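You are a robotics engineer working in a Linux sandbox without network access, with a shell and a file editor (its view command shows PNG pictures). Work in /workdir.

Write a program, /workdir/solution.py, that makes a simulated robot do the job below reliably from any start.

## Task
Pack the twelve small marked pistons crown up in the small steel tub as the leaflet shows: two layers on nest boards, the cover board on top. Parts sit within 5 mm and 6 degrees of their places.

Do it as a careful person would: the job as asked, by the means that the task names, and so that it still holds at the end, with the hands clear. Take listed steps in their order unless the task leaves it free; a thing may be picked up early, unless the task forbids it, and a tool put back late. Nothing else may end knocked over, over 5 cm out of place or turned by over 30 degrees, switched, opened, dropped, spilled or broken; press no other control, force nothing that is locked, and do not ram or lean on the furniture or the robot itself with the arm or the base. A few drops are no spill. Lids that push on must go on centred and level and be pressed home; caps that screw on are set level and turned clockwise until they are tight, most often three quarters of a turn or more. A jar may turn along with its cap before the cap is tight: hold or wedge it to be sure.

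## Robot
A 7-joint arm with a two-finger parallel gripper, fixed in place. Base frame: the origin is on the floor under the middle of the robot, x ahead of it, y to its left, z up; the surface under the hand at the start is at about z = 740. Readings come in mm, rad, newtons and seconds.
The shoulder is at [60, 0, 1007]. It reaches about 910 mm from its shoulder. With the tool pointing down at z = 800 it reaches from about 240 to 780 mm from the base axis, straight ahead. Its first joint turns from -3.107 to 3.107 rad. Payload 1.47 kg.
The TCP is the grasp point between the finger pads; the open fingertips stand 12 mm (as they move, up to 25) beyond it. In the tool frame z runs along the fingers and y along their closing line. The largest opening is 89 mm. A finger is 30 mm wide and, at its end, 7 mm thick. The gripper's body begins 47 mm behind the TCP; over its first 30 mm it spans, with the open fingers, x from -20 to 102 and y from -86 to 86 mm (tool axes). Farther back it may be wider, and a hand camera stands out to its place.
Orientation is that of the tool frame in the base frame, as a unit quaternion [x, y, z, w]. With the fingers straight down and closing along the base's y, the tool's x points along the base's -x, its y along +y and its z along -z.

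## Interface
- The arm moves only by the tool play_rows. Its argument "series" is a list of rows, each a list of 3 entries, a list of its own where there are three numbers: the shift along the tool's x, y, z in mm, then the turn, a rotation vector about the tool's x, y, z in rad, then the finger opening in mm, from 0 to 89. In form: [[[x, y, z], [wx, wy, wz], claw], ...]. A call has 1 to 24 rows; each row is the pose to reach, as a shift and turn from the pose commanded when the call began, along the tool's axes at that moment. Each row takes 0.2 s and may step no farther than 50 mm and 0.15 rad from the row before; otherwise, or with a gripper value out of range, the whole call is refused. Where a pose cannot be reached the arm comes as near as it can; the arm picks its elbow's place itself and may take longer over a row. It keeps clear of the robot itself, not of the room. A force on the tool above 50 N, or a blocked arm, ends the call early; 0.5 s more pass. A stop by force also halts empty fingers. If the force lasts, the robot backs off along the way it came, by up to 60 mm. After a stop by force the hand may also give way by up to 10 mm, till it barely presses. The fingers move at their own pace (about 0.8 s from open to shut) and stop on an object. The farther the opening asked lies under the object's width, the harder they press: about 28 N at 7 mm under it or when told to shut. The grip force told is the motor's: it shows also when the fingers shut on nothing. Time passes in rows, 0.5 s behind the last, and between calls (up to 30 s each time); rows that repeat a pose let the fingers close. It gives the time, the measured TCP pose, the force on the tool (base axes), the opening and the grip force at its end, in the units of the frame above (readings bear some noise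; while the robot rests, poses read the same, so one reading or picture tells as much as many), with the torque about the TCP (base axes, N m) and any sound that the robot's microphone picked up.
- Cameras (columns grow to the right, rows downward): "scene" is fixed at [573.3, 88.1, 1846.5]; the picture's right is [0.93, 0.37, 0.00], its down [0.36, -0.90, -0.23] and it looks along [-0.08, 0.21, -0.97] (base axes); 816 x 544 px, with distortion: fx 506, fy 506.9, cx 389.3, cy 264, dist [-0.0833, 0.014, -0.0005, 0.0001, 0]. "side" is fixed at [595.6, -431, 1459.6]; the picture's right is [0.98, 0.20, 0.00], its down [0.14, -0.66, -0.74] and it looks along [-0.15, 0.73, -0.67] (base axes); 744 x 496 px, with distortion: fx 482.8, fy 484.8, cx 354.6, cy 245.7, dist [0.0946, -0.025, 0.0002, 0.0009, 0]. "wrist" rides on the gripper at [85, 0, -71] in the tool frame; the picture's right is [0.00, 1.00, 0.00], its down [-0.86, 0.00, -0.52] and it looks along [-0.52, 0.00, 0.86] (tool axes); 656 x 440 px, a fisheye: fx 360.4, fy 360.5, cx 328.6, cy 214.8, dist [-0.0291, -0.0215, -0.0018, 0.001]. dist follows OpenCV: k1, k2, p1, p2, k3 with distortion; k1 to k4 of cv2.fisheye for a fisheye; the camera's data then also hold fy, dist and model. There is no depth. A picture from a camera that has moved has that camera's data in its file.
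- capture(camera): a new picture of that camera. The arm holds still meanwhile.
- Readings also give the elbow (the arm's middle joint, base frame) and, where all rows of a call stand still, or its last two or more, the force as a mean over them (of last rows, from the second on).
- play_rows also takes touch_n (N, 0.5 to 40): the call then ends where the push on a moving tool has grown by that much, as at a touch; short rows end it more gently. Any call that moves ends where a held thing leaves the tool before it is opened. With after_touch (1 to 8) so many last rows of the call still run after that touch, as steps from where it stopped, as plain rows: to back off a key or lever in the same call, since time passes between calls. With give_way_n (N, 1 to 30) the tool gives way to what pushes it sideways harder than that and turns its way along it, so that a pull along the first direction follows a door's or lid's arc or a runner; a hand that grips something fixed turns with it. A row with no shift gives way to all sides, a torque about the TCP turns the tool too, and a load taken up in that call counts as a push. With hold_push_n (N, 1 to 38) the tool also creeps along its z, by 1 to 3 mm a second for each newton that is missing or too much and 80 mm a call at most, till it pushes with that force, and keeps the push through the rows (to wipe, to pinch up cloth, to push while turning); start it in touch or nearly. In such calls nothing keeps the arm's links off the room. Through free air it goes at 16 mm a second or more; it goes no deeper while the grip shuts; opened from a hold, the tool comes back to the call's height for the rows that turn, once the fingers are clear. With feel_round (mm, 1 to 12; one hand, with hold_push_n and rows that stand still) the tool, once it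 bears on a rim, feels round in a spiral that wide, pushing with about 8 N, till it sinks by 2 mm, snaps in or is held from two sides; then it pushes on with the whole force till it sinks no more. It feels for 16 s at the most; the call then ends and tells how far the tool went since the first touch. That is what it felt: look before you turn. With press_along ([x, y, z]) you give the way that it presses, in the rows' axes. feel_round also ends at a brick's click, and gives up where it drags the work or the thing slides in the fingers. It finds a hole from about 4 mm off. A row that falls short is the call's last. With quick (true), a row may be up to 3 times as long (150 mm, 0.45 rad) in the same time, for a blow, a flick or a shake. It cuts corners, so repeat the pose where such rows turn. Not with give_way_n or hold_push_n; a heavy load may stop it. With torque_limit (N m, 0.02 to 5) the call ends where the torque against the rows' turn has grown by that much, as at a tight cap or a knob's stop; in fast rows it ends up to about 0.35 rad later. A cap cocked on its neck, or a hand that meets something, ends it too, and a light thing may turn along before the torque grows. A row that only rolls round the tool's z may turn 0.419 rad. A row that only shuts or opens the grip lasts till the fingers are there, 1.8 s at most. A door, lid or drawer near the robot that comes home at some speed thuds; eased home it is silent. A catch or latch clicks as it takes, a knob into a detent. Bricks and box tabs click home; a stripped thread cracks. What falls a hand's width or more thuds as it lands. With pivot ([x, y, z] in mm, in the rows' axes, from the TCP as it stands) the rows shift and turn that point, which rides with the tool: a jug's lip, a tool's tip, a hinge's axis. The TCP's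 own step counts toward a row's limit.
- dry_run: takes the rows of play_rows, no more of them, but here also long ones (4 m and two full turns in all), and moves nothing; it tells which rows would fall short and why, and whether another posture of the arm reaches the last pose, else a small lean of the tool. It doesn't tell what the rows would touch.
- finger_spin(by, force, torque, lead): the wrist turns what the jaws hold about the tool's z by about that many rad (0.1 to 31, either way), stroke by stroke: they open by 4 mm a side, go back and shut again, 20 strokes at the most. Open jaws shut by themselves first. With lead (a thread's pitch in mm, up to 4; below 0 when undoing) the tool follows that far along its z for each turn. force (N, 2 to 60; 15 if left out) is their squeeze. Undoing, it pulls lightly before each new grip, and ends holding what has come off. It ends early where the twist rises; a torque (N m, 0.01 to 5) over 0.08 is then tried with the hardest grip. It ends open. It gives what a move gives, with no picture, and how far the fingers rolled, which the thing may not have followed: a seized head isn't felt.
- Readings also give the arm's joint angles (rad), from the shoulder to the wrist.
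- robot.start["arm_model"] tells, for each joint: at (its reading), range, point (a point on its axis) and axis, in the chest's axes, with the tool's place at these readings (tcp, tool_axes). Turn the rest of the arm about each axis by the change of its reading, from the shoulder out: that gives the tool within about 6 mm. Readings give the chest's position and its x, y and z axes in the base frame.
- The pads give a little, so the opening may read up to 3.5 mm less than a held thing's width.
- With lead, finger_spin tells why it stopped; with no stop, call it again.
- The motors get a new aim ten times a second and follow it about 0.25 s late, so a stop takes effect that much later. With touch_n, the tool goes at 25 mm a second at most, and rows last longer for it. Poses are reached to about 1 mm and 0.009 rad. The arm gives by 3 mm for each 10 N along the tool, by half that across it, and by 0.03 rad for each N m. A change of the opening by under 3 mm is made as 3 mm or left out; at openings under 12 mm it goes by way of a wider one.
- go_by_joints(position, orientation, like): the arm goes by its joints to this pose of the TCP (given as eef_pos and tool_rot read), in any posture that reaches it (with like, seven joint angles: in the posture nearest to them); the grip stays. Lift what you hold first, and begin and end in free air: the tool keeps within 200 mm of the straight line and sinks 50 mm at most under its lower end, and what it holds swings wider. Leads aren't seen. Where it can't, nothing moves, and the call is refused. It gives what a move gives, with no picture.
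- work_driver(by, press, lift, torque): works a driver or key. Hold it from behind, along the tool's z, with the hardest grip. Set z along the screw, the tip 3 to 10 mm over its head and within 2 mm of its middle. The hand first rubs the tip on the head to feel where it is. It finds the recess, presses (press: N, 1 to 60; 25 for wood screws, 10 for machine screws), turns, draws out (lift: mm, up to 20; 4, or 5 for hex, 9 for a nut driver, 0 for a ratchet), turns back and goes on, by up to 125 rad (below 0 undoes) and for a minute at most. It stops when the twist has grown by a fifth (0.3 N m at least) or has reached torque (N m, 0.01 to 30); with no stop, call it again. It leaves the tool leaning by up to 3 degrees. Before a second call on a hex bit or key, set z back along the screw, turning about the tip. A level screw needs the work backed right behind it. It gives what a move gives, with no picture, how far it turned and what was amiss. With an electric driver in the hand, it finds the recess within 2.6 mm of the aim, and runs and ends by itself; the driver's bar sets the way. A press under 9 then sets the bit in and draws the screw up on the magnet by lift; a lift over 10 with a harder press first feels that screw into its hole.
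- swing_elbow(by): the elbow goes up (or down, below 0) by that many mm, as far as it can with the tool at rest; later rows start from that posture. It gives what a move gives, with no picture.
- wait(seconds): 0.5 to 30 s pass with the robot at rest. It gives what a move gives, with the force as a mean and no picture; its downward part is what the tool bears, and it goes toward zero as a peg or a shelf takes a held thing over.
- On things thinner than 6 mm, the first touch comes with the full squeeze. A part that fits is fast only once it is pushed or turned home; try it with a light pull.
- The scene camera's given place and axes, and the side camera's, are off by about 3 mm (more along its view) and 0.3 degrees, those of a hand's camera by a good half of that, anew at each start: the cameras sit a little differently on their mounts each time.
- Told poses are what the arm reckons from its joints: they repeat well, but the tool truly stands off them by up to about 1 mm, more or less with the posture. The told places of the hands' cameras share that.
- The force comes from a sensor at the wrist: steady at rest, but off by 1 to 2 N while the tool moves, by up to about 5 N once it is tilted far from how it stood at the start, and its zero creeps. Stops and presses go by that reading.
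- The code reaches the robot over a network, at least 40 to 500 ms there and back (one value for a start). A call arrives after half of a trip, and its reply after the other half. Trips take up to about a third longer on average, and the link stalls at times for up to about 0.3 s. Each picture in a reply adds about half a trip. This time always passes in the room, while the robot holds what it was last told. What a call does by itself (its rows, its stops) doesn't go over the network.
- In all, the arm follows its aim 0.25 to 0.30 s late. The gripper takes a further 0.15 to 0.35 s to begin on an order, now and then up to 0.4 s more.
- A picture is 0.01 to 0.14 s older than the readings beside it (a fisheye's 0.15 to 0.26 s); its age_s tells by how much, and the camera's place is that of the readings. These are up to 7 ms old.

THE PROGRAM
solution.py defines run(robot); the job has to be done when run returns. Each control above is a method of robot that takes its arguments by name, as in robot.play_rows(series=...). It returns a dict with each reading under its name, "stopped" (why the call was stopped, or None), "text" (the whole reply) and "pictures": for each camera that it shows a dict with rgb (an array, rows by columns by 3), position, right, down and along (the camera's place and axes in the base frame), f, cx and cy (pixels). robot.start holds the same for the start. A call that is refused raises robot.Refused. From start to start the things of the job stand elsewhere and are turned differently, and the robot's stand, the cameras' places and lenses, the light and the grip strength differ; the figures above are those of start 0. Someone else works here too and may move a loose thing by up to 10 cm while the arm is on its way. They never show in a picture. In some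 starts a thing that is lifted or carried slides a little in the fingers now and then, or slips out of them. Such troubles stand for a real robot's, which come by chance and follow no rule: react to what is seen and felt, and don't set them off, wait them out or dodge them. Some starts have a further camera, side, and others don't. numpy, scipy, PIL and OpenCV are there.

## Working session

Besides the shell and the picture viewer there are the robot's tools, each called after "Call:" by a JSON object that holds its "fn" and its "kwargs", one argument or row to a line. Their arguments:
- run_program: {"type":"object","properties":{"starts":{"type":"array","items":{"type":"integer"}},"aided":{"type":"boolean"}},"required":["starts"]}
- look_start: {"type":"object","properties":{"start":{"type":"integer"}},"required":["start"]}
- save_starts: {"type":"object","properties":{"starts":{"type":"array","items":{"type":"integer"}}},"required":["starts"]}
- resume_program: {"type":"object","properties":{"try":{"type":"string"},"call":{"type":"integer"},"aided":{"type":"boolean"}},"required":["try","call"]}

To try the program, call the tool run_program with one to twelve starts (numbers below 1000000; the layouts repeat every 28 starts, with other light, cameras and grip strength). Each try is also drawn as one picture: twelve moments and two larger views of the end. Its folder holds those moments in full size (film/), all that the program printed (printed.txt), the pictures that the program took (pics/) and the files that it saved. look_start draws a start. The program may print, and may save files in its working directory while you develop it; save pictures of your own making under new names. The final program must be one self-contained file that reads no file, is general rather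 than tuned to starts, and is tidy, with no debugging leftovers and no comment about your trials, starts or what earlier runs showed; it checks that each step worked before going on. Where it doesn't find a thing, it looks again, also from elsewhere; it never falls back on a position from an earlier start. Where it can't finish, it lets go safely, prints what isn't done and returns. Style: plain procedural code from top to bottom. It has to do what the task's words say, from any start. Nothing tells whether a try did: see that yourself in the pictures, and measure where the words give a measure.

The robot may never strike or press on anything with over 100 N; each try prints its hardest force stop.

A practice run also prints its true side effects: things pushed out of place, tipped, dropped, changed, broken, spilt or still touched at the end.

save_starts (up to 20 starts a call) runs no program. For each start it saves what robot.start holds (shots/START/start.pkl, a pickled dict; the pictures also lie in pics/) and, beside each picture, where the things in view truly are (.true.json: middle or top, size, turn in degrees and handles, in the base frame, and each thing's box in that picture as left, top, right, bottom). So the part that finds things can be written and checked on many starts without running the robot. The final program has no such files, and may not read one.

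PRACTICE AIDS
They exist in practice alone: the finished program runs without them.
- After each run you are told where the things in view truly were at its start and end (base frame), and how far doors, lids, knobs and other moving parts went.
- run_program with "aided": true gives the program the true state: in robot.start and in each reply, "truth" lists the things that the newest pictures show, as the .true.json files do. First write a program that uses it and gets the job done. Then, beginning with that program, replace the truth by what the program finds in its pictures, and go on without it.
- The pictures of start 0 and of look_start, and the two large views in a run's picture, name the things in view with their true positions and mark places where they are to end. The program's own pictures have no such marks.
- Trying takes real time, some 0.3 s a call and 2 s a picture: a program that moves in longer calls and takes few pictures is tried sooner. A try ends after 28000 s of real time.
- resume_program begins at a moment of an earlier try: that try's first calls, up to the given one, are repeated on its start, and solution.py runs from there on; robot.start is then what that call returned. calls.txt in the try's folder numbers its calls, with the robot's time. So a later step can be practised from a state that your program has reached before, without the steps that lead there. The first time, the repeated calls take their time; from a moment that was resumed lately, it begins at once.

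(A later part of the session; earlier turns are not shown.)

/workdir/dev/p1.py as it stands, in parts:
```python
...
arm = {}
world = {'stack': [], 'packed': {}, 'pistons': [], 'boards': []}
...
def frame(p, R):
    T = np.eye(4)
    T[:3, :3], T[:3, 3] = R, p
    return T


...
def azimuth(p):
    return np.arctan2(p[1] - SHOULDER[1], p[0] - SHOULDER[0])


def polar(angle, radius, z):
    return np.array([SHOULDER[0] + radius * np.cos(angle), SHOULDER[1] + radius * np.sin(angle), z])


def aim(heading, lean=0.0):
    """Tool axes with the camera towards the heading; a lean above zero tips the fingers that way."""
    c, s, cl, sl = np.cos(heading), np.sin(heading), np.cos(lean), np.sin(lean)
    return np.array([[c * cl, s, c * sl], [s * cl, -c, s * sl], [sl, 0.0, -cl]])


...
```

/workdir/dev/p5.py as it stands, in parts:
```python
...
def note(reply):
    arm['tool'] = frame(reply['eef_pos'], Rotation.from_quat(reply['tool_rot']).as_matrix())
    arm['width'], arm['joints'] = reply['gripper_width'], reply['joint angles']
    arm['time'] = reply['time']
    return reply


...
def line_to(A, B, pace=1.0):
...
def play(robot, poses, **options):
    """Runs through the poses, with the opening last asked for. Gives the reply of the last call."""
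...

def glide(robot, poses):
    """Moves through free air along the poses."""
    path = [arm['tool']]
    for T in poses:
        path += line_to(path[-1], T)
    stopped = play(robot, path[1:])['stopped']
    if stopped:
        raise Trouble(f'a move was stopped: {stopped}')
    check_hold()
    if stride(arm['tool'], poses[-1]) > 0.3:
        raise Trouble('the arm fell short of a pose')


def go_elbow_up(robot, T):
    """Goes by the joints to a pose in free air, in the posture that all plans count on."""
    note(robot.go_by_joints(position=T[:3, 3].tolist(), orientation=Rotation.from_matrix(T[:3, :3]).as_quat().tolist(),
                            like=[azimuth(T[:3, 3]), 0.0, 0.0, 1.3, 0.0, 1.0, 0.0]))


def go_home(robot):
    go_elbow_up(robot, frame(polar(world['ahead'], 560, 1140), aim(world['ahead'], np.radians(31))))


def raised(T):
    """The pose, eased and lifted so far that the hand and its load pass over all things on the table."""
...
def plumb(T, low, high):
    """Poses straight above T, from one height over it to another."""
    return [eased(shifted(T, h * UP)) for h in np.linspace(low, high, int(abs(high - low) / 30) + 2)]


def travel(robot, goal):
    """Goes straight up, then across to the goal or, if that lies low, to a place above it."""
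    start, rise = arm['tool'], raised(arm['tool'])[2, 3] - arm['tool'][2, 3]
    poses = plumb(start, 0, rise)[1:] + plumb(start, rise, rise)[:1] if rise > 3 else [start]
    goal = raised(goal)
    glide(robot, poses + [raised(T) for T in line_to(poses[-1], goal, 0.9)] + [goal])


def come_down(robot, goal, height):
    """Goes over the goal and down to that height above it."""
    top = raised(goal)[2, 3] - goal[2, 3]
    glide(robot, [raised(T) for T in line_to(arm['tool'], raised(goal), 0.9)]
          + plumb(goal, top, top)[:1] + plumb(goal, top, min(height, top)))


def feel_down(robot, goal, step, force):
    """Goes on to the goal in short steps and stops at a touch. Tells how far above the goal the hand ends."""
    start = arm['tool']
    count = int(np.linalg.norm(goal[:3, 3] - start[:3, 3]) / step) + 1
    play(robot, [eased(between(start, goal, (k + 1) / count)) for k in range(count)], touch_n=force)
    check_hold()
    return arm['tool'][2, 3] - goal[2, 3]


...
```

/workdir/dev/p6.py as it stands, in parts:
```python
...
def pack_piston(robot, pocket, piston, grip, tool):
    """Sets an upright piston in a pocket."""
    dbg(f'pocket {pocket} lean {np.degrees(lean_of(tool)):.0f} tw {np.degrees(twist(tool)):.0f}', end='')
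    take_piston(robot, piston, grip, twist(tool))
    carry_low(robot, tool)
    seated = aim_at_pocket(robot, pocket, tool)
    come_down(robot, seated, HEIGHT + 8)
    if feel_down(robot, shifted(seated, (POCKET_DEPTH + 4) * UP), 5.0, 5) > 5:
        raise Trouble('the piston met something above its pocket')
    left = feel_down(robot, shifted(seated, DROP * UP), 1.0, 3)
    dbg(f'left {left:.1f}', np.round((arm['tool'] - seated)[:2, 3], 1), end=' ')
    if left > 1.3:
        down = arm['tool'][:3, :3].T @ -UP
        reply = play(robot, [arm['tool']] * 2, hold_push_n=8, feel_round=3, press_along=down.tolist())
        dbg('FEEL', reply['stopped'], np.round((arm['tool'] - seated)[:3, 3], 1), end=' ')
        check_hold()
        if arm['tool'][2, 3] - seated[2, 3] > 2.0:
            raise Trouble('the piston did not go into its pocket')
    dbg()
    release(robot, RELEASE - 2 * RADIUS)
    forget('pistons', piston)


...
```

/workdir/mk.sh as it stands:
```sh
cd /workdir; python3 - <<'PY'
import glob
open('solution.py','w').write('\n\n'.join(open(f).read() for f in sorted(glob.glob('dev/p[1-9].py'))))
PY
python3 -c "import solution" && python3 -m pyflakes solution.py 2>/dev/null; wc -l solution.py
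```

```bash
cd /workdir && grep -h FEEL runs/017_start4*/log.txt | sed 's/stopped in row 2: //; s/the commanded pose is now the measured one//' | sed 's/it sank and bears again, or is held from two sides;/SANK/' | cut -c1-260; echo; grep -n "t288\|t28[0-9]\." runs/017_start41/trace.txt | cut -c1-420; echo; grep -n "t70[0-9]\.\|t69[0-9]\." runs/017_start44/trace.txt | cut -c1-300; echo; head -12 runs/017_start41/trace.txt | cut -c1-250
```

```text
pocket 1 lean -16 tw -29  hand 0.64 [-0.6 -0.7 -0.2] [-0.1  0.9 -0. ] pocket 0.95 [0.1 0.2] left 4.2 [ 0.2 -0.4] FEEL SANK  [-1.9 -3.5 -1.6] 
pocket 3 lean 0 tw -15  hand 0.92 [-0.1 -0.6  0.5] [0.  0.5 0. ] pocket 0.97 [ 0.4 -0.6] left 4.1 [1. 0.] FEEL SANK  [-1.7 -1.9 -0.9] 
pocket 1 lean -16 tw -37  hand 0.74 [-0.3 -1.4 -0.2] [-0.1  2.1  0. ] pocket 1.00 [0.  0.1] left 4.5 [-0.2  0.2] FEEL SANK  [-3.5 -1.5  2.5] 
pocket 1 lean -16 tw -37  hand 0.75 [ 0.4 -0.9 -0.1] [0.  1.6 0. ] pocket 1.00 [-0.7 -0. ] left 4.2 [0.2 0.3] FEEL SANK  [-3.2 -1.7 -0. ] 
pocket 3 lean -16 tw 65  hand 0.62 [-0.7 -1.   0.4] [0.2 1.4 0. ] pocket 0.97 [ 0.8 -0.8] left 3.6 [0.  0.5] FEEL SANK  [-1.4 -1.1 -2.1] 
pocket 4 lean 5 tw 13  hand 0.81 [-0.8 -1.   0.3] [ 0.   0.7 -0. ] pocket 1.00 [ 0.4 -0. ] left 4.1 [-0.   0.1] FEEL SANK  [-2.7 -0.7 -1.7] 
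pocket 5 lean 0 tw 15  hand 0.83 [-0.2 -1.1  0.4] [ 0.2  0.7 -0. ] pocket 1.00 [ 0.  -0.1] left 4.2 [-0.1  0.5] FEEL SANK  [-0.5 -1.4 -1.9] 
pocket 2 lean 10 tw -26  hand 0.86 [-0.8 -0.9  0.4] [ 0.1  0.6 -0. ] pocket 0.62 [ 0.8 -0.9] left 3.2 [ 0.5 -0.2] FEEL SANK  [-0.6 -0.8 -2.8] 
pocket 5 lean 0 tw -0  hand 0.82 [-0.6 -1.   0.6] [0.4 0.8 0. ] pocket 1.00 [-0.  -0.3] left 3.1 [0.2 0.5] FEEL SANK  [ 1.3 -2.6 -2.7] 
pocket 0 lean 24 tw 48  hand 0.80 [ 1.6 -0.2 -0.5] [-0.2 -0.1  0. ] pocket 0.97 [ 1.2 -0.4] left 4.1 [ 0.4 -0.6] FEEL SANK  [-3.5  0.1 -2.4] 
pocket 3 lean -16 tw 60  hand 0.60 [-1.  -0.4 -0.3] [0.1 1.5 0. ] pocket 1.00 [0.2 0.6] left 3.8 [0.3 0.1] FEEL SANK  [ 0.3 -1.9 -0.5] 
pocket 1 lean -16 tw -4  hand 0.59 [-0.7 -0.5 -0.3] [-0.  1. -0.] pocket 1.00 [-0.4  0.3] left 4.3 [ 0.9 -0.2] FEEL SANK  [-1.3 -6.7 -0.9] 
pocket 2 lean 32 tw 2  hand 0.83 [-0.4 -0.8 -1.5] [0.1 1.9 0. ] pocket 1.00 [ 0.8 -0.5] left 2.6 [0.1 0.4] FEEL SANK  [ 1.1 -1.7 -2.8] 
pocket 4 lean 0 tw 27  hand 0.79 [-0.3 -2.1  0.6] [ 0.1  0.6 -0. ] pocket 1.00 [0.2 0.7] left 4.4 [1.1 0.6] FEEL SANK  [-0.5 -1.4 -1.7] 
pocket 1 lean -5 tw -4  hand 0.77 [-1.2 -1.2  0.2] [0.2 0.8 0. ] pocket 0.93 [-0.7  0.2] left 4.4 [0.6 0.2] FEEL SANK  [-2.6 -1.5  2.6] 
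pocket 1 lean 24 tw -26  hand 0.73 [-1.3 -0.1 -2.5] [0.2 1.2 0. ] pocket 0.85 [0.5 0.6] left 3.8 [1.2 0.9] FEEL SANK  [ 1.5 -3.3 -2.2] 
pocket 4 lean 0 tw 15  hand 0.83 [-1.  -0.5 -0.4] [0.2 0.7 0. ] pocket 1.00 [ 0.3 -0.6] left 3.9 [0.3 0.4] FEEL SANK  [-2.4 -1.2 -1. ] 
pocket 2 lean 0 tw -36  hand 0.87 [-1.2 -0.5 -0.6] [0.2 0.9 0. ] pocket 0.95 [-1.  -0.2] left 4.3 [0.4 0.3] FEEL SANK  [ 1.4 -0.3 -1.4] 
pocket 0 lean 24 tw 51  hand 0.76 [ 0.3 -0.2 -2.1] [-0.  -0.3  0. ] pocket 0.97 [ 0.2 -0.2] left 3.2 [ 0.5 -0.5] FEEL SANK  [ 1.5 -0.3 -1.6] 
pocket 2 lean 32 tw -25  hand 0.82 [ 1.1  0.  -3. ] [ 0.1 -0.3 -0. ] pocket 0.97 [-0.1 -0.5] left 2.8 [-0.4  0.8] FEEL None [ 0.5  2.9 -2.6] 

104:103 play pack_piston>feel_down t280.8 [571.9, 389.9, 806.5] h-38 l-14 w52.0 F[0.0, -0.1, -0.6] e[296.0, 138.0, 1125.0] n9 miss[-0.1, 0.1, -0.8]
105:104 play pack_piston>feel_down t282.9 [571.8, 390.0, 802.4] h-38 l-14 w52.0 F[0.0, -0.1, 0.7] e[296.0, 138.0, 1124.0] n9 miss[-0.2, 0.2, 4.5] ["stopped in row 7: the force on the tool changed by as much as was asked; the commanded pose now lies on the row's line, as far along as the tool got"]
106:105 play pack_piston t288.4 [568.5, 388.3, 797.4] h-38 l-14 w52.0 F[-0.5, 0.0, 1.1] e[296.0, 137.0, 1127.0] n2 miss[-3.3, -1.7, -5.0] ['stopped in row 2: it sank and bears again, or is held from two sides; the commanded pose is now the measured one']

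281:281 play prepare_piston>set_down>feel_down t691.0 [161.6, 551.4, 786.9] h90 l-0 w51.9 F[0.0, -0.1, 0.2] e[141.0, 183.0, 1228.0] n8 miss[0.6, 0.4, 2.0] ["stopped in row 8: the force on the tool changed by as much as was asked; the commanded pose now lies on the row's line, as far along as the too
282:282 play prepare_piston>release>set_fingers t692.4 [161.5, 551.4, 786.9] h90 l-0 w64.0 F[0.0, 0.0, 0.2] e[141.0, 183.0, 1228.0] n1 miss[-0.1, 0.0, 0.0]
283:283 play prepare_piston>quarter_turn>pitch>glide t694.7 [154.4, 552.2, 775.5] h89 l-35 w64.0 F[0.6, -0.1, 0.1] e[66.0, 224.0, 1203.0] n8 miss[1.2, -0.0, 1.5]
284:284 play prepare_piston>quarter_turn>grasp>set_fingers t696.9 [152.7, 552.3, 774.8] h89 l-35 w51.7 F[-0.2, -1.3, 4.2] e[66.0, 224.0, 1202.0] n1 miss[-1.7, 0.1, -0.7]
285:285 play prepare_piston>quarter_turn>pitch>glide t700.8 [171.6, 548.1, 789.3] h91 l55 w51.7 F[-0.2, 0.4, -1.1] e[277.0, 155.0, 1140.0] n16 miss[0.0, -0.8, -1.4]
286:286 play prepare_piston>quarter_turn>set_down>feel_down t702.0 [172.3, 548.4, 788.8] h91 l55 w51.7 F[0.6, 0.1, 0.1] e[277.0, 155.0, 1139.0] n3 miss[0.7, -0.5, 10.1] ["stopped in row 2: the force on the tool changed by as much as was asked; the commanded pose now lies on the row's line, as far al
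287:287 play prepare_piston>quarter_turn>release>set_fingers t703.4 [171.4, 548.1, 788.7] h91 l55 w64.0 F[0.3, 0.4, 0.2] e[276.0, 155.0, 1140.0] n1 miss[-0.9, -0.3, -0.1]
288:288 play prepare_piston>quarter_turn>pitch>glide t707.4 [154.1, 553.3, 777.3] h89 l-35 w64.0 F[-0.2, -0.1, 0.4] e[63.0, 224.0, 1203.0] n16 miss[0.9, 1.1, 0.3]
289:289 play prepare_piston>quarter_turn>grasp>set_fingers t708.9 [153.5, 552.6, 776.9] h89 l-35 w40.0 F[0.1, 0.1, 0.3] e[63.0, 224.0, 1203.0] n1 miss[-0.6, -0.7, -0.4]

1 go_b begin>begin>go_home>go_elbow_up t4.0 [554.8, 261.5, 1140.5] h-0 l31 w88.8 F[0.3, -0.3, -0.1] e[74.0, 9.0, 1304.0]
2 play survey>look_down>travel>glide t9.2 [416.7, 308.2, 1144.2] h79 l31 w13.6 F[0.0, -0.2, 0.3] e[97.0, 16.0, 1302.0] n16 miss[-0.3, 0.1, -1.2]
3 capt survey>look_down>look
4 play survey>look_down>travel>glide t13.4 [408.9, 443.6, 1145.3] h-0 l31 w13.6 F[0.0, -0.3, -0.1] e[67.0, 21.0, 1304.0] n14 miss[1.3, -0.2, -0.1]
5 capt survey>look_down>look
6 play survey>look_down>travel>glide t16.6 [567.1, 268.1, 1145.9] h-0 l31 w13.6 F[0.3, -0.3, 0.2] e[87.0, 16.0, 1303.0] n8 miss[-0.1, -0.0, 0.5]
7 capt survey>look_down>look
8 play survey>look_down>travel>glide t19.7 [652.3, 39.3, 1145.9] h0 l31 w13.6 F[0.2, -0.2, 0.4] e[111.0, 3.0, 1300.0] n9 miss[-0.1, -0.0, 0.5]
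9 capt survey>look_down>look
10 play survey>look_down>travel>glide t23.8 [535.3, 125.8, 1145.1] h-78 l31 w13.6 F[-0.1, 0.0, 0.5] e[112.0, 29.0, 1299.0] n14 miss[-0.0, 0.6, -0.3]
11 capt survey>look_down>look
12 play find_label>look_down>travel>glide t34.0 [453.7, 180.3, 1095.1] h-1 l31 w13.6 F[0.0, -0.3, 0.2] e[-15.0, -93.0, 1280.0] n15 miss[1.0, 0.2, -0.3]
```

```bash
cd /workdir && cat runs/017_start43/printed.txt | cut -c1-600; ls runs/017_start43/film; ls shots | head -40; ls shots/0; cat shots/0/pics/*scene*.true.json | head -c 2500
```

```text
end (0, 0) ['the fingers shut to 40.5 mm instea', 'the piston did not go into its poc']
00_0s.png
01_43s.png
02_87s.png
03_118s.png
04_184s.png
05_263s.png
06_375s.png
07_528s.png
08_728s.png
09_855s.png
10_1005s.png
11_1137s.png
0
1
10
11
12
13
14
15
16
17
18
19
2
20
21
22
23
24
25
26
27
3
4
5
6
7
8
9
pics
start.pklcat: 'shots/0/pics/*scene*.true.json': No such file or directory
```

```bash
cd /workdir && python3 - <<'E'
import re
p=open('dev/p5.py').read()
old=p[p.index('def go_elbow_up'):p.index('def go_home')]
new='''def go_elbow_up(robot, T):
    """Goes by the joints to a pose in free air, in the posture that all plans count on. Tells whether it could."""
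    try:
        note(robot.go_by_joints(position=T[:3, 3].tolist(), orientation=Rotation.from_matrix(T[:3, :3]).as_quat().tolist(),
                                like=[azimuth(T[:3, 3]), 0.0, 0.0, 1.3, 0.0, 1.0, 0.0]))
    except robot.Refused:
        return False
    return True


'''
p=p.replace(old,new)
p=p.replace('''    go_elbow_up(robot, frame(polar(world['ahead'], 560, 1140), aim(world['ahead'], np.radians(31))))
''','''    home = frame(polar(world['ahead'], 560, 1140), aim(world['ahead'], np.radians(31)))
    if not go_elbow_up(robot, home):
        travel(robot, home)
        go_elbow_up(robot, home)
''')
old=p[p.index('def come_down'):p.index('def feel_down')]
new='''def come_down(robot, goal, height):
    """Goes over the goal and then, ready to stop at a touch, down to that height above it."""
    top = raised(goal)[2, 3] - goal[2, 3]
    glide(robot, [raised(T) for T in line_to(arm['tool'], raised(goal), 0.9)] + plumb(goal, top, top)[:1])
    if top > height + 1:
        glide(robot, plumb(goal, top, height)[1:], touch_n=8)


'''
p=p.replace(old,new)
p=p.replace('def glide(robot, poses):','def glide(robot, poses, **options):').replace("stopped = play(robot, path[1:])['stopped']","stopped = play(robot, path[1:], **options)['stopped']")
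open('dev/p5.py','w').write(p)
p=open('dev/p6.py').read()
p=p.replace("if arm['tool'][2, 3] - seated[2, 3] > 2.0:","if arm['tool'][2, 3] - seated[2, 3] > 3.2:")
open('dev/p6.py','w').write(p)
E
sh mk.sh; grep -n "pull" runs/017_start42/log.txt; sed -n 1,16p runs/017_start41/calls.txt | cut -c1-200
```

```text
1654 solution.py
2:pull [-12.24569293  -8.66273655   0.        ]
1 4.0 s go_by_joints
2 9.2 s play_rows
3 9.4 s capture
4 13.4 s play_rows
5 13.6 s capture
6 16.6 s play_rows
7 16.8 s capture
8 19.7 s play_rows
9 19.9 s capture
10 23.8 s play_rows
11 24.0 s capture
12 34.0 s play_rows
13 35.5 s play_rows
14 36.9 s play_rows
15 38.5 s go_by_joints
16 43.0 s play_rows
```

Call:
{"fn": "run_program", "kwargs": {
  "starts": [46,47,48,49,50,51,52,53,54,55]
}}

```text
start 46: the program ran to its end; ended at 1874 s after 775 calls; force stops 0; side effects: lot piston4 on the floor; picture: runs/018_start46/film.png
truly, at the start (base frame, mm): 
truly, at the end (base frame, mm): small steel tub middle [500.0, 501.0, 794.0], turned -49.0 degrees; nest board middle [501.0, 501.0, 762.0], turned -48.0 degrees; small marked piston middle [476.0, 589.0, 770.0], turned -85.0 degrees; small marked piston middle [585.0, 466.0, 770.0], turned -93.0 degrees; small marked piston middle [471.0, 474.0, 770.0], turned 51.0 degrees; small marked piston middle [526.0, 414.0, 819.0], turned 15.0 degrees; small marked piston middle [256.0, 537.0, 23.0], turned 113.0 degrees; small marked piston middle [476.0, 592.0, 819.0], turned -85.0 degrees; nest board middle [500.0, 503.0, 811.0], turned 132.0 degrees; small marked piston middle [415.0, 535.0, 770.0], turned 87.0 degrees; small marked piston middle [585.0, 468.0, 819.0], turned -48.0 degrees; small marked piston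 middle [523.0, 413.0, 770.0], turned 165.0 degrees; small marked piston middle [531.0, 528.0, 770.0], turned -75.0 degrees; small marked piston middle [416.0, 538.0, 819.0], turned -43.0 degrees; small marked piston middle [618.0, -30.0, 763.0], turned -173.0 degrees; cover board middle [330.0, 323.0, 754.0], turned -45.0 degrees
While putting back: a move was stopped: stopped in row 2: the held thing left the tool; the commanded pose is now the measured one
end (1, 2) [' row 7: the held thing left the to', 'the piston cannot be made out in t', 'a piston is not where it was', 'no further piston is to be seen wi', 'no further piston is to be seen wi', 'a piston is not where it was', 'no further piston is to be seen wi', 'a piston is not where it was', 'a piston is not where it was', 'no further piston is to be seen wi']

start 47: the program ran to its end; ended at 886 s after 389 calls; force stops 0; side effects: none; picture: runs/018_start47/film.png
truly, at the start (base frame, mm): small steel tub middle [510.0, 392.0, 794.0], turned -49.0 degrees; nest board middle [302.0, 608.0, 758.0], turned -59.0 degrees; small marked piston middle [99.0, 580.0, 763.0], turned -42.0 degrees; small marked piston middle [154.0, 502.0, 763.0], turned 6.0 degrees; small marked piston middle [249.0, 422.0, 763.0], turned 60.0 degrees; small marked piston middle [47.0, 520.0, 763.0], turned 94.0 degrees; small marked piston middle [97.0, 418.0, 763.0], turned 135.0 degrees; small marked piston middle [175.0, 360.0, 763.0], turned -162.0 degrees; nest board middle [821.0, 291.0, 758.0], turned -136.0 degrees; small marked piston middle [470.0, 117.0, 763.0], turned 46.0 degrees; small marked piston middle [582.0, 72.0, 763.0], turned 78.0 degrees; small marked piston middle [663.0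, 1.0, 763.0], turned 154.0 degrees; small marked piston middle [432.0, 56.0, 763.0], turned 131.0 degrees; small marked piston middle [527.0, 11.0, 763.0], turned -134.0 degrees; small marked piston middle [567.0, -58.0, 763.0], turned 60.0 degrees; cover board middle [332.0, 247.0, 754.0], turned -43.0 degrees
truly, at the end (base frame, mm): small steel tub middle [510.0, 392.0, 794.0], turned -49.0 degrees; nest board middle [511.0, 393.0, 762.0], turned -49.0 degrees; small marked piston middle [427.0, 429.0, 770.0], turned -77.0 degrees; small marked piston middle [595.0, 359.0, 770.0], turned -45.0 degrees; small marked piston middle [543.0, 421.0, 770.0], turned 41.0 degrees; small marked piston middle [542.0, 420.0, 819.0], turned 39.0 degrees; small marked piston middle [486.0, 483.0, 819.0], turned 101.0 degrees; small marked piston middle [596.0, 358.0, 819.0], turned -88.0 degrees; nest board middle [510.0, 394.0, 811.0], turned -49.0 degrees; small marked piston middle [481.0, 367.0, 770.0], turned 57.0 degrees; small marked piston middle [478.0, 366.0, 819.0], turned -73.0 degrees; small marked piston middle [490.0, 483.0, 770.0], turned -165.0 degrees; small marked piston middle [425.0, 428.0, 819.0], turned 172.0 degrees; small marked piston middle [533.0, 305.0, 819.0], turned -174.0 degrees; small marked piston middle [534.0, 306.0, 770.0], turned 55.0 degrees; cover board middle [510.0, 393.0, 856.0], turned -49.0 degrees
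end (0, 0) []

start 48: the program ran to its end; ended at 347 s after 174 calls; force stops 0; side effects: none; picture: runs/018_start48/film.png
truly, at the start (base frame, mm): small steel tub middle [506.0, 357.0, 794.0], turned -45.0 degrees; nest board middle [355.0, 616.0, 758.0], turned -45.0 degrees; small marked piston middle [123.0, 550.0, 763.0], turned 146.0 degrees; small marked piston middle [196.0, 492.0, 763.0], turned 95.0 degrees; small marked piston middle [276.0, 419.0, 763.0], turned 33.0 degrees; small marked piston middle [64.0, 465.0, 763.0], turned 91.0 degrees; small marked piston middle [109.0, 383.0, 763.0], turned 143.0 degrees; small marked piston middle [187.0, 342.0, 763.0], turned 170.0 degrees; nest board middle [734.0, 170.0, 758.0], turned -46.0 degrees; small marked piston middle [505.0, 99.0, 763.0], turned 36.0 degrees; small marked piston middle [599.0, 54.0, 763.0], turned 75.0 degrees; small marked piston middle [666.0, -35.0, 763.0], turned 141.0 degrees; small marked piston middle [437.0, 32.0, 763.0], turned 61.0 degrees; small marked piston middle [526.0, -21.0, 763.0], turned -137.0 degrees; small marked piston middle [606.0, -89.0, 763.0], turned -130.0 degrees; cover board middle [356.0, 206.0, 754.0], turned -47.0 degrees
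truly, at the end (base frame, mm): small steel tub middle [506.0, 357.0, 794.0], turned -45.0 degrees; nest board middle [355.0, 616.0, 758.0], turned -45.0 degrees; small marked piston middle [123.0, 550.0, 763.0], turned 146.0 degrees; small marked piston middle [196.0, 492.0, 763.0], turned 95.0 degrees; small marked piston middle [276.0, 419.0, 763.0], turned 33.0 degrees; small marked piston middle [64.0, 465.0, 763.0], turned 91.0 degrees; small marked piston middle [109.0, 383.0, 763.0], turned 143.0 degrees; small marked piston middle [187.0, 342.0, 763.0], turned 170.0 degrees; nest board middle [734.0, 170.0, 758.0], turned -46.0 degrees; small marked piston middle [505.0, 99.0, 763.0], turned 36.0 degrees; small marked piston middle [599.0, 54.0, 763.0], turned 75.0 degrees; small marked piston middle [666.0, -35.0, 763.0], turned 141.0 degrees; small marked piston middle [437.0, 32.0, 763.0], turned 61.0 degrees; small marked piston middle [526.0, -21.0, 763.0], turned -137.0 degrees; small marked piston middle [606.0, -89.0, 763.0], turned -130.0 degrees; cover board middle [356.0, 206.0, 754.0], turned -47.0 degrees
end (3, 12) ['the label of the tub is not to be ', 'the label of the tub is not to be ', 'the label of the tub is not to be ', 'the label of the tub is not to be ', 'the label of the tub is not to be ', 'the label of the tub is not to be ', 'the label of the tub is not to be ', 'the label of the tub is not to be ']

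start 49: the program ran to its end; ended at 867 s after 377 calls; force stops 0; side effects: none; picture: runs/018_start49/film.png
truly, at the start (base frame, mm): 
truly, at the end (base frame, mm): small steel tub middle [511.0, 448.0, 794.0], turned -45.0 degrees; nest board middle [511.0, 451.0, 811.0], turned -45.0 degrees; small marked piston middle [484.0, 536.0, 770.0], turned -90.0 degrees; small marked piston middle [539.0, 362.0, 770.0], turned -100.0 degrees; small marked piston middle [540.0, 478.0, 770.0], turned 35.0 degrees; small marked piston middle [540.0, 482.0, 819.0], turned 43.0 degrees; small marked piston middle [482.0, 540.0, 819.0], turned 113.0 degrees; small marked piston middle [598.0, 421.0, 819.0], turned -111.0 degrees; nest board middle [512.0, 449.0, 762.0], turned 135.0 degrees; small marked piston middle [483.0, 421.0, 770.0], turned 74.0 degrees; small marked piston middle [482.0, 424.0, 819.0], turned -87.0 degrees; small marked piston middle [424.0, 477.0, 770.0], turned 103.0 degrees; small marked piston middle [425.0, 481.0, 819.0], turned -115.0 degrees; small marked piston middle [540.0, 365.0, 819.0], turned 118.0 degrees; small marked piston middle [598.0, 420.0, 770.0], turned -164.0 degrees; cover board middle [511.0, 448.0, 856.0], turned -46.0 degrees
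end (0, 0) []

start 50: the program ran to its end; ended at 1054 s after 466 calls; force stops 0; side effects: none; picture: runs/018_start50/film.png
truly, at the start (base frame, mm): 
truly, at the end (base frame, mm): small steel tub middle [593.0, 432.0, 794.0], turned -47.0 degrees; nest board middle [592.0, 435.0, 811.0], turned 133.0 degrees; small marked piston middle [677.0, 401.0, 770.0], turned -25.0 degrees; small marked piston middle [616.0, 346.0, 770.0], turned -37.0 degrees; small marked piston middle [562.0, 405.0, 770.0], turned 48.0 degrees; small marked piston middle [619.0, 348.0, 819.0], turned 8.0 degrees; small marked piston middle [565.0, 522.0, 819.0], turned 96.0 degrees; small marked piston middle [679.0, 403.0, 819.0], turned -94.0 degrees; nest board middle [591.0, 433.0, 762.0], turned 133.0 degrees; small marked piston middle [620.0, 462.0, 770.0], turned 71.0 degrees; small marked piston middle [563.0, 406.0, 819.0], turned -89.0 degrees; small marked piston middle [564.0, 522.0, 770.0], turned 97.0 degrees; small marked piston middle [507.0, 468.0, 819.0], turned -130.0 degrees; small marked piston middle [622.0, 464.0, 819.0], turned -81.0 degrees; small marked piston middle [504.0, 467.0, 770.0], turned -31.0 degrees; cover board middle [594.0, 433.0, 856.0], turned -47.0 degrees
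end (0, 0) [' row 5: the held thing left the to', 'the piston cannot be made out in t', ' row 2: the held thing left the to']

start 51: the program ran to its end; ended at 1088 s after 398 calls; force stops 0; side effects: none; picture: runs/018_start51/film.png
truly, at the start (base frame, mm): 
truly, at the end (base frame, mm): small steel tub middle [647.0, 357.0, 794.0], turned -45.0 degrees; nest board middle [645.0, 356.0, 762.0], turned -45.0 degrees; small marked piston middle [618.0, 444.0, 819.0], turned 146.0 degrees; small marked piston middle [674.0, 386.0, 770.0], turned -92.0 degrees; small marked piston middle [674.0, 270.0, 770.0], turned -98.0 degrees; small marked piston middle [675.0, 270.0, 819.0], turned -71.0 degrees; small marked piston middle [558.0, 385.0, 819.0], turned 119.0 degrees; small marked piston middle [732.0, 327.0, 819.0], turned -128.0 degrees; nest board middle [646.0, 357.0, 811.0], turned -45.0 degrees; small marked piston middle [731.0, 326.0, 770.0], turned -83.0 degrees; small marked piston middle [676.0, 386.0, 819.0], turned 91.0 degrees; small marked piston middle [615.0, 443.0, 770.0], turned -153.0 degrees; small marked piston middle [615.0, 328.0, 770.0], turned -130.0 degrees; small marked piston middle [617.0, 327.0, 819.0], turned 124.0 degrees; small marked piston middle [558.0, 385.0, 770.0], turned -155.0 degrees; cover board middle [647.0, 357.0, 856.0], turned -45.0 degrees
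end (0, 0) ['the fingers met something on their']

start 52: the program ran to its end; ended at 729 s after 281 calls; force stops 0; side effects: none; picture: runs/018_start52/film.png
truly, at the start (base frame, mm): 
truly, at the end (base frame, mm): 
end (3, 12) ['the fingers shut to 0.0 mm instead', 'the nest board did not go down int', 'the nest board did not go down int', 'the nest board did not go down int', 'the nest board did not go down int', 'the nest board did not go down int', 'the nest board did not go down int', 'the nest board did not go down int']

start 53: the program ran to its end; ended at 974 s after 396 calls; force stops 0; side effects: none; picture: runs/018_start53/film.png
truly, at the start (base frame, mm): 
truly, at the end (base frame, mm): small steel tub middle [627.0, 399.0, 794.0], turned -47.0 degrees; nest board middle [625.0, 398.0, 762.0], turned -47.0 degrees; small marked piston middle [652.0, 312.0, 770.0], turned -70.0 degrees; small marked piston middle [654.0, 427.0, 770.0], turned -31.0 degrees; small marked piston middle [594.0, 369.0, 770.0], turned 33.0 degrees; small marked piston middle [655.0, 313.0, 819.0], turned -43.0 degrees; small marked piston middle [542.0, 432.0, 819.0], turned 135.0 degrees; small marked piston middle [714.0, 369.0, 819.0], turned -105.0 degrees; nest board middle [627.0, 400.0, 811.0], turned -47.0 degrees; small marked piston middle [712.0, 367.0, 770.0], turned 72.0 degrees; small marked piston middle [596.0, 371.0, 819.0], turned -47.0 degrees; small marked piston middle [598.0, 487.0, 770.0], turned -99.0 degrees; small marked piston middle [600.0, 489.0, 819.0], turned 167.0 degrees; small marked piston middle [656.0, 430.0, 819.0], turned 164.0 degrees; small marked piston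 middle [540.0, 430.0, 770.0], turned 48.0 degrees; cover board middle [627.0, 400.0, 856.0], turned -46.0 degrees
end (0, 0) []

start 54: the program ran to its end; ended at 1139 s after 470 calls; force stops 0; side effects: none; picture: runs/018_start54/film.png
truly, at the start (base frame, mm): 
truly, at the end (base frame, mm): small steel tub middle [665.0, 328.0, 794.0], turned -55.0 degrees; nest board middle [666.0, 329.0, 762.0], turned 125.0 degrees; small marked piston middle [699.0, 353.0, 770.0], turned -90.0 degrees; small marked piston middle [652.0, 420.0, 819.0], turned -8.0 degrees; small marked piston middle [633.0, 304.0, 770.0], turned 26.0 degrees; small marked piston middle [681.0, 237.0, 819.0], turned -76.0 degrees; small marked piston middle [587.0, 372.0, 819.0], turned -55.0 degrees; small marked piston middle [747.0, 285.0, 819.0], turned -113.0 degrees; nest board middle [667.0, 328.0, 811.0], turned -55.0 degrees; small marked piston middle [747.0, 284.0, 770.0], turned 68.0 degrees; small marked piston middle [634.0, 304.0, 819.0], turned -62.0 degrees; small marked piston middle [653.0, 418.0, 770.0], turned 27.0 degrees; small marked piston middle [681.0, 239.0, 770.0], turned -144.0 degrees; small marked piston middle [699.0, 353.0, 819.0], turned -151.0 degrees; small marked piston middle [585.0, 371.0, 770.0], turned 21.0 degrees; cover board middle [666.0, 328.0, 856.0], turned -55.0 degrees
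end (0, 0) [' row 7: the held thing left the to', ' row 6: the held thing left the to', 'the piston cannot be made out in t']

start 55: the program ran to its end; ended at 850 s after 371 calls; force stops 0; side effects: none; picture: runs/018_start55/film.png
truly, at the start (base frame, mm): 
truly, at the end (base frame, mm): small steel tub middle [550.0, 454.0, 794.0], turned 48.0 degrees; nest board middle [550.0, 454.0, 762.0], turned -132.0 degrees; small marked piston middle [526.0, 365.0, 770.0], turned 26.0 degrees; small marked piston middle [635.0, 487.0, 770.0], turned -127.0 degrees; small marked piston middle [580.0, 426.0, 770.0], turned 114.0 degrees; small marked piston middle [635.0, 489.0, 819.0], turned 37.0 degrees; small marked piston middle [525.0, 367.0, 819.0], turned 77.0 degrees; small marked piston middle [573.0, 543.0, 819.0], turned -102.0 degrees; nest board middle [549.0, 455.0, 811.0], turned -132.0 degrees; small marked piston middle [520.0, 480.0, 770.0], turned 129.0 degrees; small marked piston middle [579.0, 427.0, 819.0], turned -27.0 degrees; small marked piston middle [465.0, 420.0, 770.0], turned -140.0 degrees; small marked piston middle [465.0, 420.0, 819.0], turned -158.0 degrees; small marked piston middle [520.0, 482.0, 819.0], turned 144.0 degrees; small marked piston middle [573.0, 542.0, 770.0], turned -62.0 degrees; cover board middle [550.0, 455.0, 856.0], turned 49.0 degrees
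end (0, 0) []
```

```bash
cd /workdir; cat > dev/lg.sh <<'E'
sed 's/stopped in row 2: it sank and bears again, or is held from two sides;/SANK/; s/the commanded pose is now the measured one//; s/a move was stopped: stopped in//' runs/$1/log.txt | grep -v '^    \[' | cut -c1-170
E
for s in 46 52; do echo "=== $s"; sh dev/lg.sh 018_start$s; done
```

```text
=== 46
tub 0.78 0.80 fallen? [719. 560. 766.] [720. 567. 772.] [ 0.35 -0.89  0.29] 0.55
fallen? [859. 924. 766.] [864. 930. 767.] [0.89 0.45 0.01] 0.44
fallen? [683. 596. 766.] [706. 572. 775.] [ 0.28 -0.69  0.66] 0.39
fallen? [899. 220. 766.] [908. 213. 763.] [ 0.02 -0.01  1.  ] 0.44
tub 0.73 0.83 fallen? [727. 564. 766.] [721. 567. 773.] [ 0.47 -0.8   0.36] 0.5
fallen? [859. 184. 766.] [875. 190. 775.] [0.24 0.53 0.81] 0.61
fallen? [683. 600. 766.] [663. 632. 774.] [-0.53  0.37  0.77] 0.35
fallen? [823. 636. 766.] [789. 610. 804.] [-0.22  0.21  0.95] 0.55
3 loose boards and duududuuudu in 10 views
nest: lean 8 width 6.0 share 0.98
  in hand 0.87 [ 0.5  1.  -1.2] [ 0.4 -0.  -0.3]
  in hand 0.85 [-0.1  0.  -0.1] [0.3 0.  0. ]
  left 2.7 miss 1.4
nest: share 0.98 miss 2.1 [ 0.1 -0.3  1. ]
pocket 0 lean 24 tw 32  hand 0.75 [ 0.6 -0.4 -0.5] [ 0.2 -0.5 -0. ] pocket 0.97 [0.3 0. ] left -0.9 [-0.2 -0.3] 
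pocket 1 lean 24 tw 121  hand 0.65 [ 0.8  0.5 -0.8] [ 0.2  0.7 -0. ] pocket 1.00 [-1.  -0.7] left 0.5 [-0.1 -0.6] 
pocket 2 lean 24 tw -45
Trouble: 285.8  row 7: the held thing left the tool; 
tub 0.84 0.91 fallen? [719. 560. 766.] [721. 567. 771.] [ 0.34 -0.9   0.27] 0.56
fallen? [751. 696. 766.] [769. 678. 775.] [ 0.21 -0.73  0.65] 0.51
fallen? [683. 596. 766.] [704. 572. 775.] [ 0.15 -0.7   0.7 ] 0.39
fallen? [823. 632. 766.] [784. 611. 811.] [-0.13 -0.92  0.38] 0.59
tub 0.79 0.91 fallen? [727. 564. 766.] [720. 567. 772.] [ 0.45 -0.85  0.29] 0.52
fallen? [847. 176. 766.] [863. 182. 774.] [0.2  0.58 0.79] 0.64
fallen? [679. 604. 766.] [661. 633. 774.] [-0.49  0.32  0.81] 0.4
fallen? [655. 812. 766.] [650. 767. 806.] [-0.69  0.06  0.72] 0.53
2 loose boards and duduuudud in 10 views
pocket 2 lean 24 tw -45  hand 0.72 [ 1.5  0.2 -0.9] [ 0.1 -0.2 -0. ] pocket 0.97 [ 1.4 -0.8] left -0.1 [ 0.6 -0.3] 
pocket 3 lean 24 tw -135  hand 0.61 [-1.4  0.2 -2.1] [-0.1 -0.7  0. ] pocket 1.00 [ 0.5 -2. ] left -0.3 [0.2 0.1] 
pocket 4 lean 0 tw -7  hand 0.87 [ 0.1  0.1 -0. ] [ 0.   0.6 -0. ] pocket 1.00 [ 0.6 -0.4] left -0.4 [0.1 0.1] 
pocket 5 lean 0 tw -7  hand 0.70 [ 0.  -0.1  0.1] [0.  0.5 0. ] pocket 1.00 [ 0.5 -0.8] left 0.0 [0.6 0.3] 
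nest: lean 24 width 6.0 share 0.99
  in hand 0.87 [-1.5 -0.8 -1.3] [-0.5  0.1 -0.5]
  in hand 0.83 [ 0.  -0.  -0.3] [-0.4  0.1  0.2]
  left 1.9 miss 1.7
nest: share 0.92 miss 3.1 [-0.6  0.2  1. ]
pocket 0 lean 5 tw 32
Trouble: 637.5 the piston cannot be made out in the hand
tub 0.79 0.92 fallen? [719. 560. 766.] [720. 566. 773.] [ 0.37 -0.9   0.23] 0.56
fallen? [883. 200. 766.] [894. 196. 763.] [0.01 0.01 1.  ] 0.54
fallen? [823. 632. 766.] [789. 612. 808.] [-0.7   0.35  0.62] 0.58
fallen? [687. 592. 766.] [708. 571. 775.] [ 0.26 -0.7   0.67] 0.43
fallen? [611. -16. 766.] [617. -29. 767.] [0.02 0.09 1.  ] 0.91
tub 0.75 0.91 fallen? [727. 564. 766.] [720. 568. 770.] [ 0.46 -0.86  0.21] 0.51
fallen? [679. 604. 766.] [662. 631. 774.] [-0.43  0.41  0.81] 0.4
fallen? [859. 180. 766.] [875. 186. 772.] [0.21 0.37 0.9 ] 0.61
fallen? [827. 636. 766.] [797. 615. 806.] [-0.72 -0.63  0.28] 0.51
fallen? [611. -20. 766.] [617. -30. 765.] [-0.03  0.09  1.  ] 0.97
1 loose boards and ddddf in 10 views
prepare down [161. 441.] [184. 484.] True -90
pocket 0 lean 5 tw 32  hand 0.88 [0.4 0.5 0. ] [-0. -2. -0.] pocket 0.93 [-0.1  1. ] left -0.5 [-0.2  0. ] 
prepare down [532. 129.] [550. 100.] True -45
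pocket 1 lean 0 tw 30  hand 0.91 [0.  0.  1.4] [-0.   0.6  0. ] pocket 1.00 [-0.3  0.5] left -0.2 [-0.5  0.4] 
prepare fallen [617. -30.] [556.  60.] True -45
examine [618. -30. 763.] [-0.   -0.01  1.  ] 0.98
pocket 2 lean 0 tw -45
Trouble: 984.7 a piston is not where it was
tub 0.78 0.84 fallen? [723. 560. 766.] [719. 567. 772.] [ 0.38 -0.88  0.29] 0.55
fallen? [847. 924. 766.] [855. 936. 766.] [0.84 0.54 0.01] 0.41
fallen? [879. 200. 766.] [899. 209. 770.] [0.03 0.3  0.95] 0.58
fallen? [683. 596. 766.] [706. 572. 775.] [ 0.21 -0.71  0.67] 0.39
fallen? [659. 804. 766.] [679. 782. 775.] [-0.73  0.01  0.68] 0.48
tub 0.74 0.91 fallen? [723. 560. 766.] [722. 568. 772.] [ 0.49 -0.82  0.3 ] 0.52
fallen? [863. 184. 766.] [878. 189. 773.] [0.3  0.44 0.85] 0.6
fallen? [683. 600. 766.] [662. 629. 776.] [-0.51  0.47  0.72] 0.37
fallen? [659. 656. 766.] [647. 649. 793.] [ 0.31 -0.73  0.6 ] 0.49
fallen? [827. 636. 766.] [792. 613. 800.] [-0.02  0.13  0.99] 0.56
1 loose boards and dd in 10 views
prepare down [598. 184.] [591. 176.] True 65
pocket 2 lean 0 tw -45  hand 0.78 [0.5 0.4 0.1] [-0.   0.6  0. ] pocket 1.00 [ 1.8 -0.9] left 0.5 [-0.8 -0. ] 
prepare down [ 40. 570.] [110. 558.] True 90
pocket 3 lean 0 tw 45  hand 0.89 [-0.2  0.5 -0.1] [0.1 0.4 0. ] pocket 1.00 [ 1.7 -0.9] left -0.1 [ 0.6 -0.4] 

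Trouble: 1295.8 no further piston is to be seen within reach
tub 0.79 0.85 fallen? [723. 560. 766.] [721. 567. 772.] [ 0.34 -0.88  0.32] 0.55
fallen? [931. 784. 766.] [913. 768. 767.] [-0.57 -0.82  0.05] 0.57
fallen? [859. 924. 766.] [851. 929. 767.] [ 0.35 -0.94  0.02] 0.66
fallen? [663. 804. 766.] [678. 784. 775.] [-0.67  0.18  0.72] 0.49
fallen? [687. 592. 766.] [708. 572. 775.] [ 0.22 -0.64  0.74] 0.41
tub 0.73 0.90 fallen? [727. 564. 766.] [721. 568. 774.] [ 0.47 -0.81  0.36] 0.5
fallen? [863. 192. 766.] [882. 199. 774.] [-0.74 -0.43  0.51] 0.66
fallen? [687. 592. 766.] [716. 571. 774.] [ 0.41 -0.77  0.48] 0.41
fallen? [659. 656. 766.] [648. 650. 792.] [ 0.42 -0.67  0.61] 0.5
fallen? [935. 784. 766.] [924. 771. 776.] [-0.21 -0.5   0.84] 0.43
1 loose boards and  in 10 views

Trouble: 1380.3 no further piston is to be seen within reach
tub 0.80 0.93 fallen? [719. 560. 766.] [721. 566. 772.] [ 0.4  -0.87  0.29] 0.55
fallen? [871. 192. 766.] [892. 196. 764.] [ 0.05 -0.    1.  ] 0.57
fallen? [683. 596. 766.] [707. 571. 775.] [ 0.25 -0.72  0.65] 0.39
fallen? [823. 632. 766.] [791. 613. 806.] [-0.71  0.35  0.61] 0.58
fallen? [979. 144. 766.] [960. 163. 772.] [-0.11 -0.37  0.92] 0.55
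tub 0.76 0.93 fallen? [723. 560. 766.] [721. 569. 770.] [ 0.53 -0.82  0.22] 0.52
fallen? [859. 184. 766.] [874. 186. 772.] [0.21 0.36 0.91] 0.59
fallen? [683. 600. 766.] [662. 630. 774.] [-0.47  0.43  0.77] 0.37
fallen? [827. 636. 766.] [796. 615. 807.] [-0.67 -0.69  0.27] 0.51
fallen? [611. -20. 766.] [617. -29. 767.] [0.   0.14 0.99] 0.94
1 loose boards and f in 10 views
prepare fallen [617. -29.] [589. 108.] True -90
examine [618. -30. 764.] [0.01 0.01 1.  ] 0.98
pocket 4 lean 0 tw -7
Trouble: 1486.5 a piston is not where it was
tub 0.81 0.88 fallen? [719. 560. 766.] [720. 566. 774.] [ 0.36 -0.9   0.24] 0.56
fallen? [863. 184. 766.] [881. 192. 768.] [0.   0.21 0.98] 0.59
fallen? [823. 632. 766.] [791. 614. 805.] [-0.71  0.37  0.6 ] 0.59
fallen? [683. 596. 766.] [707. 571. 775.] [ 0.22 -0.71  0.67] 0.4
fallen? [611. -16. 766.] [618. -29. 767.] [0.03 0.1  0.99] 0.96
tub 0.76 0.88 fallen? [731. 564. 766.] [722. 568. 770.] [ 0.48 -0.86  0.19] 0.52
fallen? [851. 176. 766.] [866. 177. 772.] [0.21 0.4  0.89] 0.6
fallen? [683. 600. 766.] [663. 629. 774.] [-0.49  0.32  0.81] 0.36
fallen? [823. 636. 766.] [792. 617. 805.] [-0.56 -0.76  0.33] 0.51
fallen? [655. 816. 766.] [663. 785. 788.] [-0.61  0.16  0.77] 0.52
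1 loose boards and  in 10 views

Trouble: 1570.7 no further piston is to be seen within reach
tub 0.77 0.88 fallen? [719. 560. 766.] [720. 567. 772.] [ 0.32 -0.89  0.34] 0.56
fallen? [867. 192. 766.] [884. 200. 771.] [0.08 0.38 0.92] 0.6
fallen? [751. 704. 766.] [765. 680. 777.] [ 0.17 -0.79  0.59] 0.53
fallen? [683. 596. 766.] [706. 572. 775.] [ 0.14 -0.69  0.71] 0.38
fallen? [823. 636. 766.] [788. 617. 807.] [-0.76  0.38  0.54] 0.57
tub 0.71 0.90 fallen? [723. 560. 766.] [719. 567. 773.] [ 0.4  -0.81  0.43] 0.53
fallen? [855. 180. 766.] [871. 186. 774.] [-0.68 -0.5   0.54] 0.61
fallen? [683. 596. 766.] [712. 573. 774.] [ 0.33 -0.75  0.57] 0.38
fallen? [651. 812. 766.] [648. 766. 809.] [-0.68  0.    0.73] 0.52
fallen? [611. -16. 766.] [617. -30. 766.] [-0.01  0.07  1.  ] 0.91
1 loose boards and f in 10 views
prepare fallen [617. -30.] [573.  83.] True -90
examine [618. -30. 764.] [0.02 0.02 1.  ] 0.99
pocket 4 lean 0 tw -7
Trouble: 1676.4 a piston is not where it was
tub 0.79 0.80 fallen? [723. 560. 766.] [721. 567. 772.] [ 0.35 -0.9   0.26] 0.54
fallen? [847. 924. 766.] [855. 935. 767.] [0.84 0.54 0.03] 0.43
fallen? [895. 216. 766.] [910. 214. 763.] [0.   0.01 1.  ] 0.53
fallen? [687. 592. 766.] [710. 571. 775.] [ 0.2  -0.73  0.66] 0.41
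fallen? [659. 804. 766.] [680. 785. 773.] [ 0.34 -0.87  0.35] 0.48
tub 0.75 0.86 fallen? [727. 564. 766.] [723. 567. 771.] [ 0.52 -0.81  0.25] 0.49
fallen? [871. 192. 766.] [886. 196. 773.] [0.27 0.44 0.86] 0.59
fallen? [679. 604. 766.] [658. 641. 775.] [ 0.25 -0.64  0.73] 0.4
fallen? [659. 656. 766.] [645. 650. 793.] [ 0.34 -0.7   0.62] 0.49
fallen? [611. -20. 766.] [617. -30. 766.] [0.   0.11 0.99] 0.95
1 loose boards and f in 10 views
prepare fallen [617. -30.] [573.  83.] True -90
examine [618. -30. 765.] [0.01 0.02 1.  ] 0.98
pocket 4 lean 0 tw -7
Trouble: 1785.6 a piston is not where it was
tub 0.81 0.93 fallen? [719. 560. 766.] [722. 567. 772.] [ 0.41 -0.87  0.28] 0.54
fallen? [879. 200. 766.] [899. 205. 766.] [0.05 0.09 0.99] 0.56
fallen? [683. 596. 766.] [707. 572. 775.] [ 0.24 -0.7   0.67] 0.39
fallen? [611. -20. 766.] [617. -31. 766.] [0.02 0.1  0.99] 0.89
fallen? [659. 660. 766.] [642. 643. 799.] [ 0.44 -0.74  0.51] 0.53
tub 0.74 0.93 fallen? [723. 560. 766.] [722. 568. 769.] [ 0.57 -0.8   0.15] 0.51
fallen? [871. 188. 766.] [886. 187. 771.] [0.36 0.06 0.93] 0.54
fallen? [683. 600. 766.] [663. 630. 774.] [-0.5   0.38  0.77] 0.36
fallen? [659. 660. 766.] [648. 648. 794.] [ 0.36 -0.76  0.53] 0.49
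fallen? [831. 636. 766.] [796. 613. 804.] [0.03 0.11 0.99] 0.51
1 loose boards and  in 10 views

Trouble: 1870.6 no further piston is to be seen within reach
=== 52
tub 0.83 0.78 3 loose boards and dduuuuuuduud in 5 views
nest: lean 40 width 6.0 share 1.00

Trouble: 83.9 the fingers shut to 0.0 mm instead of 6.0 mm
tub 0.82 0.93 3 loose boards and uududuuduudu in 5 views
nest: lean 40 width 6.0 share 0.99
  in hand 0.76 [-0.5 -0.8  0.1] [-1.1  0.4  0. ]
  in hand 0.86 [ 0.  -0.2 -0.4] [ 0.8 -0.1  0. ]
  left 16.8 miss 16.3

Trouble: 156.9 the nest board did not go down into the tub
tub 0.82 0.91 3 loose boards and udduuuduuuud in 5 views
nest: lean 40 width 6.0 share 1.00
  in hand 0.82 [ 1.  -0.5 -0.5] [-0.7 -0.1 -0.1]
  in hand 0.88 [ 0.   0.  -0.3] [ 0.9 -0.   0. ]
  left 16.0 miss 16.6

Trouble: 247.5 the nest board did not go down into the tub
tub 0.83 0.94 3 loose boards and dduuuuduuuud in 5 views
nest: lean 40 width 6.0 share 1.00
  in hand 0.80 [ 0.5 -0.2 -0.8] [-0.7  0.2 -0.1]
  in hand 0.92 [ 0.1 -0.2 -0.8] [ 0.8 -0.1  0.1]
  left 15.1 miss 14.3

Trouble: 339.6 the nest board did not go down into the tub
tub 0.84 0.93 3 loose boards and duduuuuuduud in 5 views
nest: lean 40 width 6.0 share 0.99
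  in hand 0.81 [ 0.6  0.8 -0.3] [-0.7  0.4  0.1]
  in hand 0.88 [ 0.1 -0.1 -0.5] [ 0.7 -0.1  0. ]
  left 16.3 miss 15.9

Trouble: 429.9 the nest board did not go down into the tub
tub 0.81 0.92 3 loose boards and udduuuduuuud in 5 views
nest: lean 40 width 6.0 share 0.99
  in hand 0.78 [ 0.4  0.3 -0.6] [-0.9  0.4 -0. ]
  in hand 0.86 [ 0.1 -0.1 -0.3] [ 0.5  0.1 -0.1]
  left 15.6 miss 14.7

Trouble: 520.3 the nest board did not go down into the tub
tub 0.79 0.92 3 loose boards and uududuuduuud in 5 views
nest: lean 40 width 6.0 share 1.00
  in hand 0.81 [ 0.4  0.5 -0.9] [-0.6  0.5 -0.2]
  in hand 0.91 [ 0.1 -0.  -0.8] [ 0.4 -0.2 -0.1]
  left 16.4 miss 14.7

Trouble: 613.0 the nest board did not go down into the tub
tub 0.81 0.94 3 loose boards and duuduuuduuud in 5 views
nest: lean 40 width 6.0 share 0.99
  in hand 0.81 [ 0.9 -0.4 -0.5] [-0.9 -0.1 -0.2]
  in hand 0.90 [ 0.1 -0.1 -0.7] [ 0.7 -0.1  0.1]
  left 15.8 miss 15.0

Trouble: 705.6 the nest board did not go down into the tub
```

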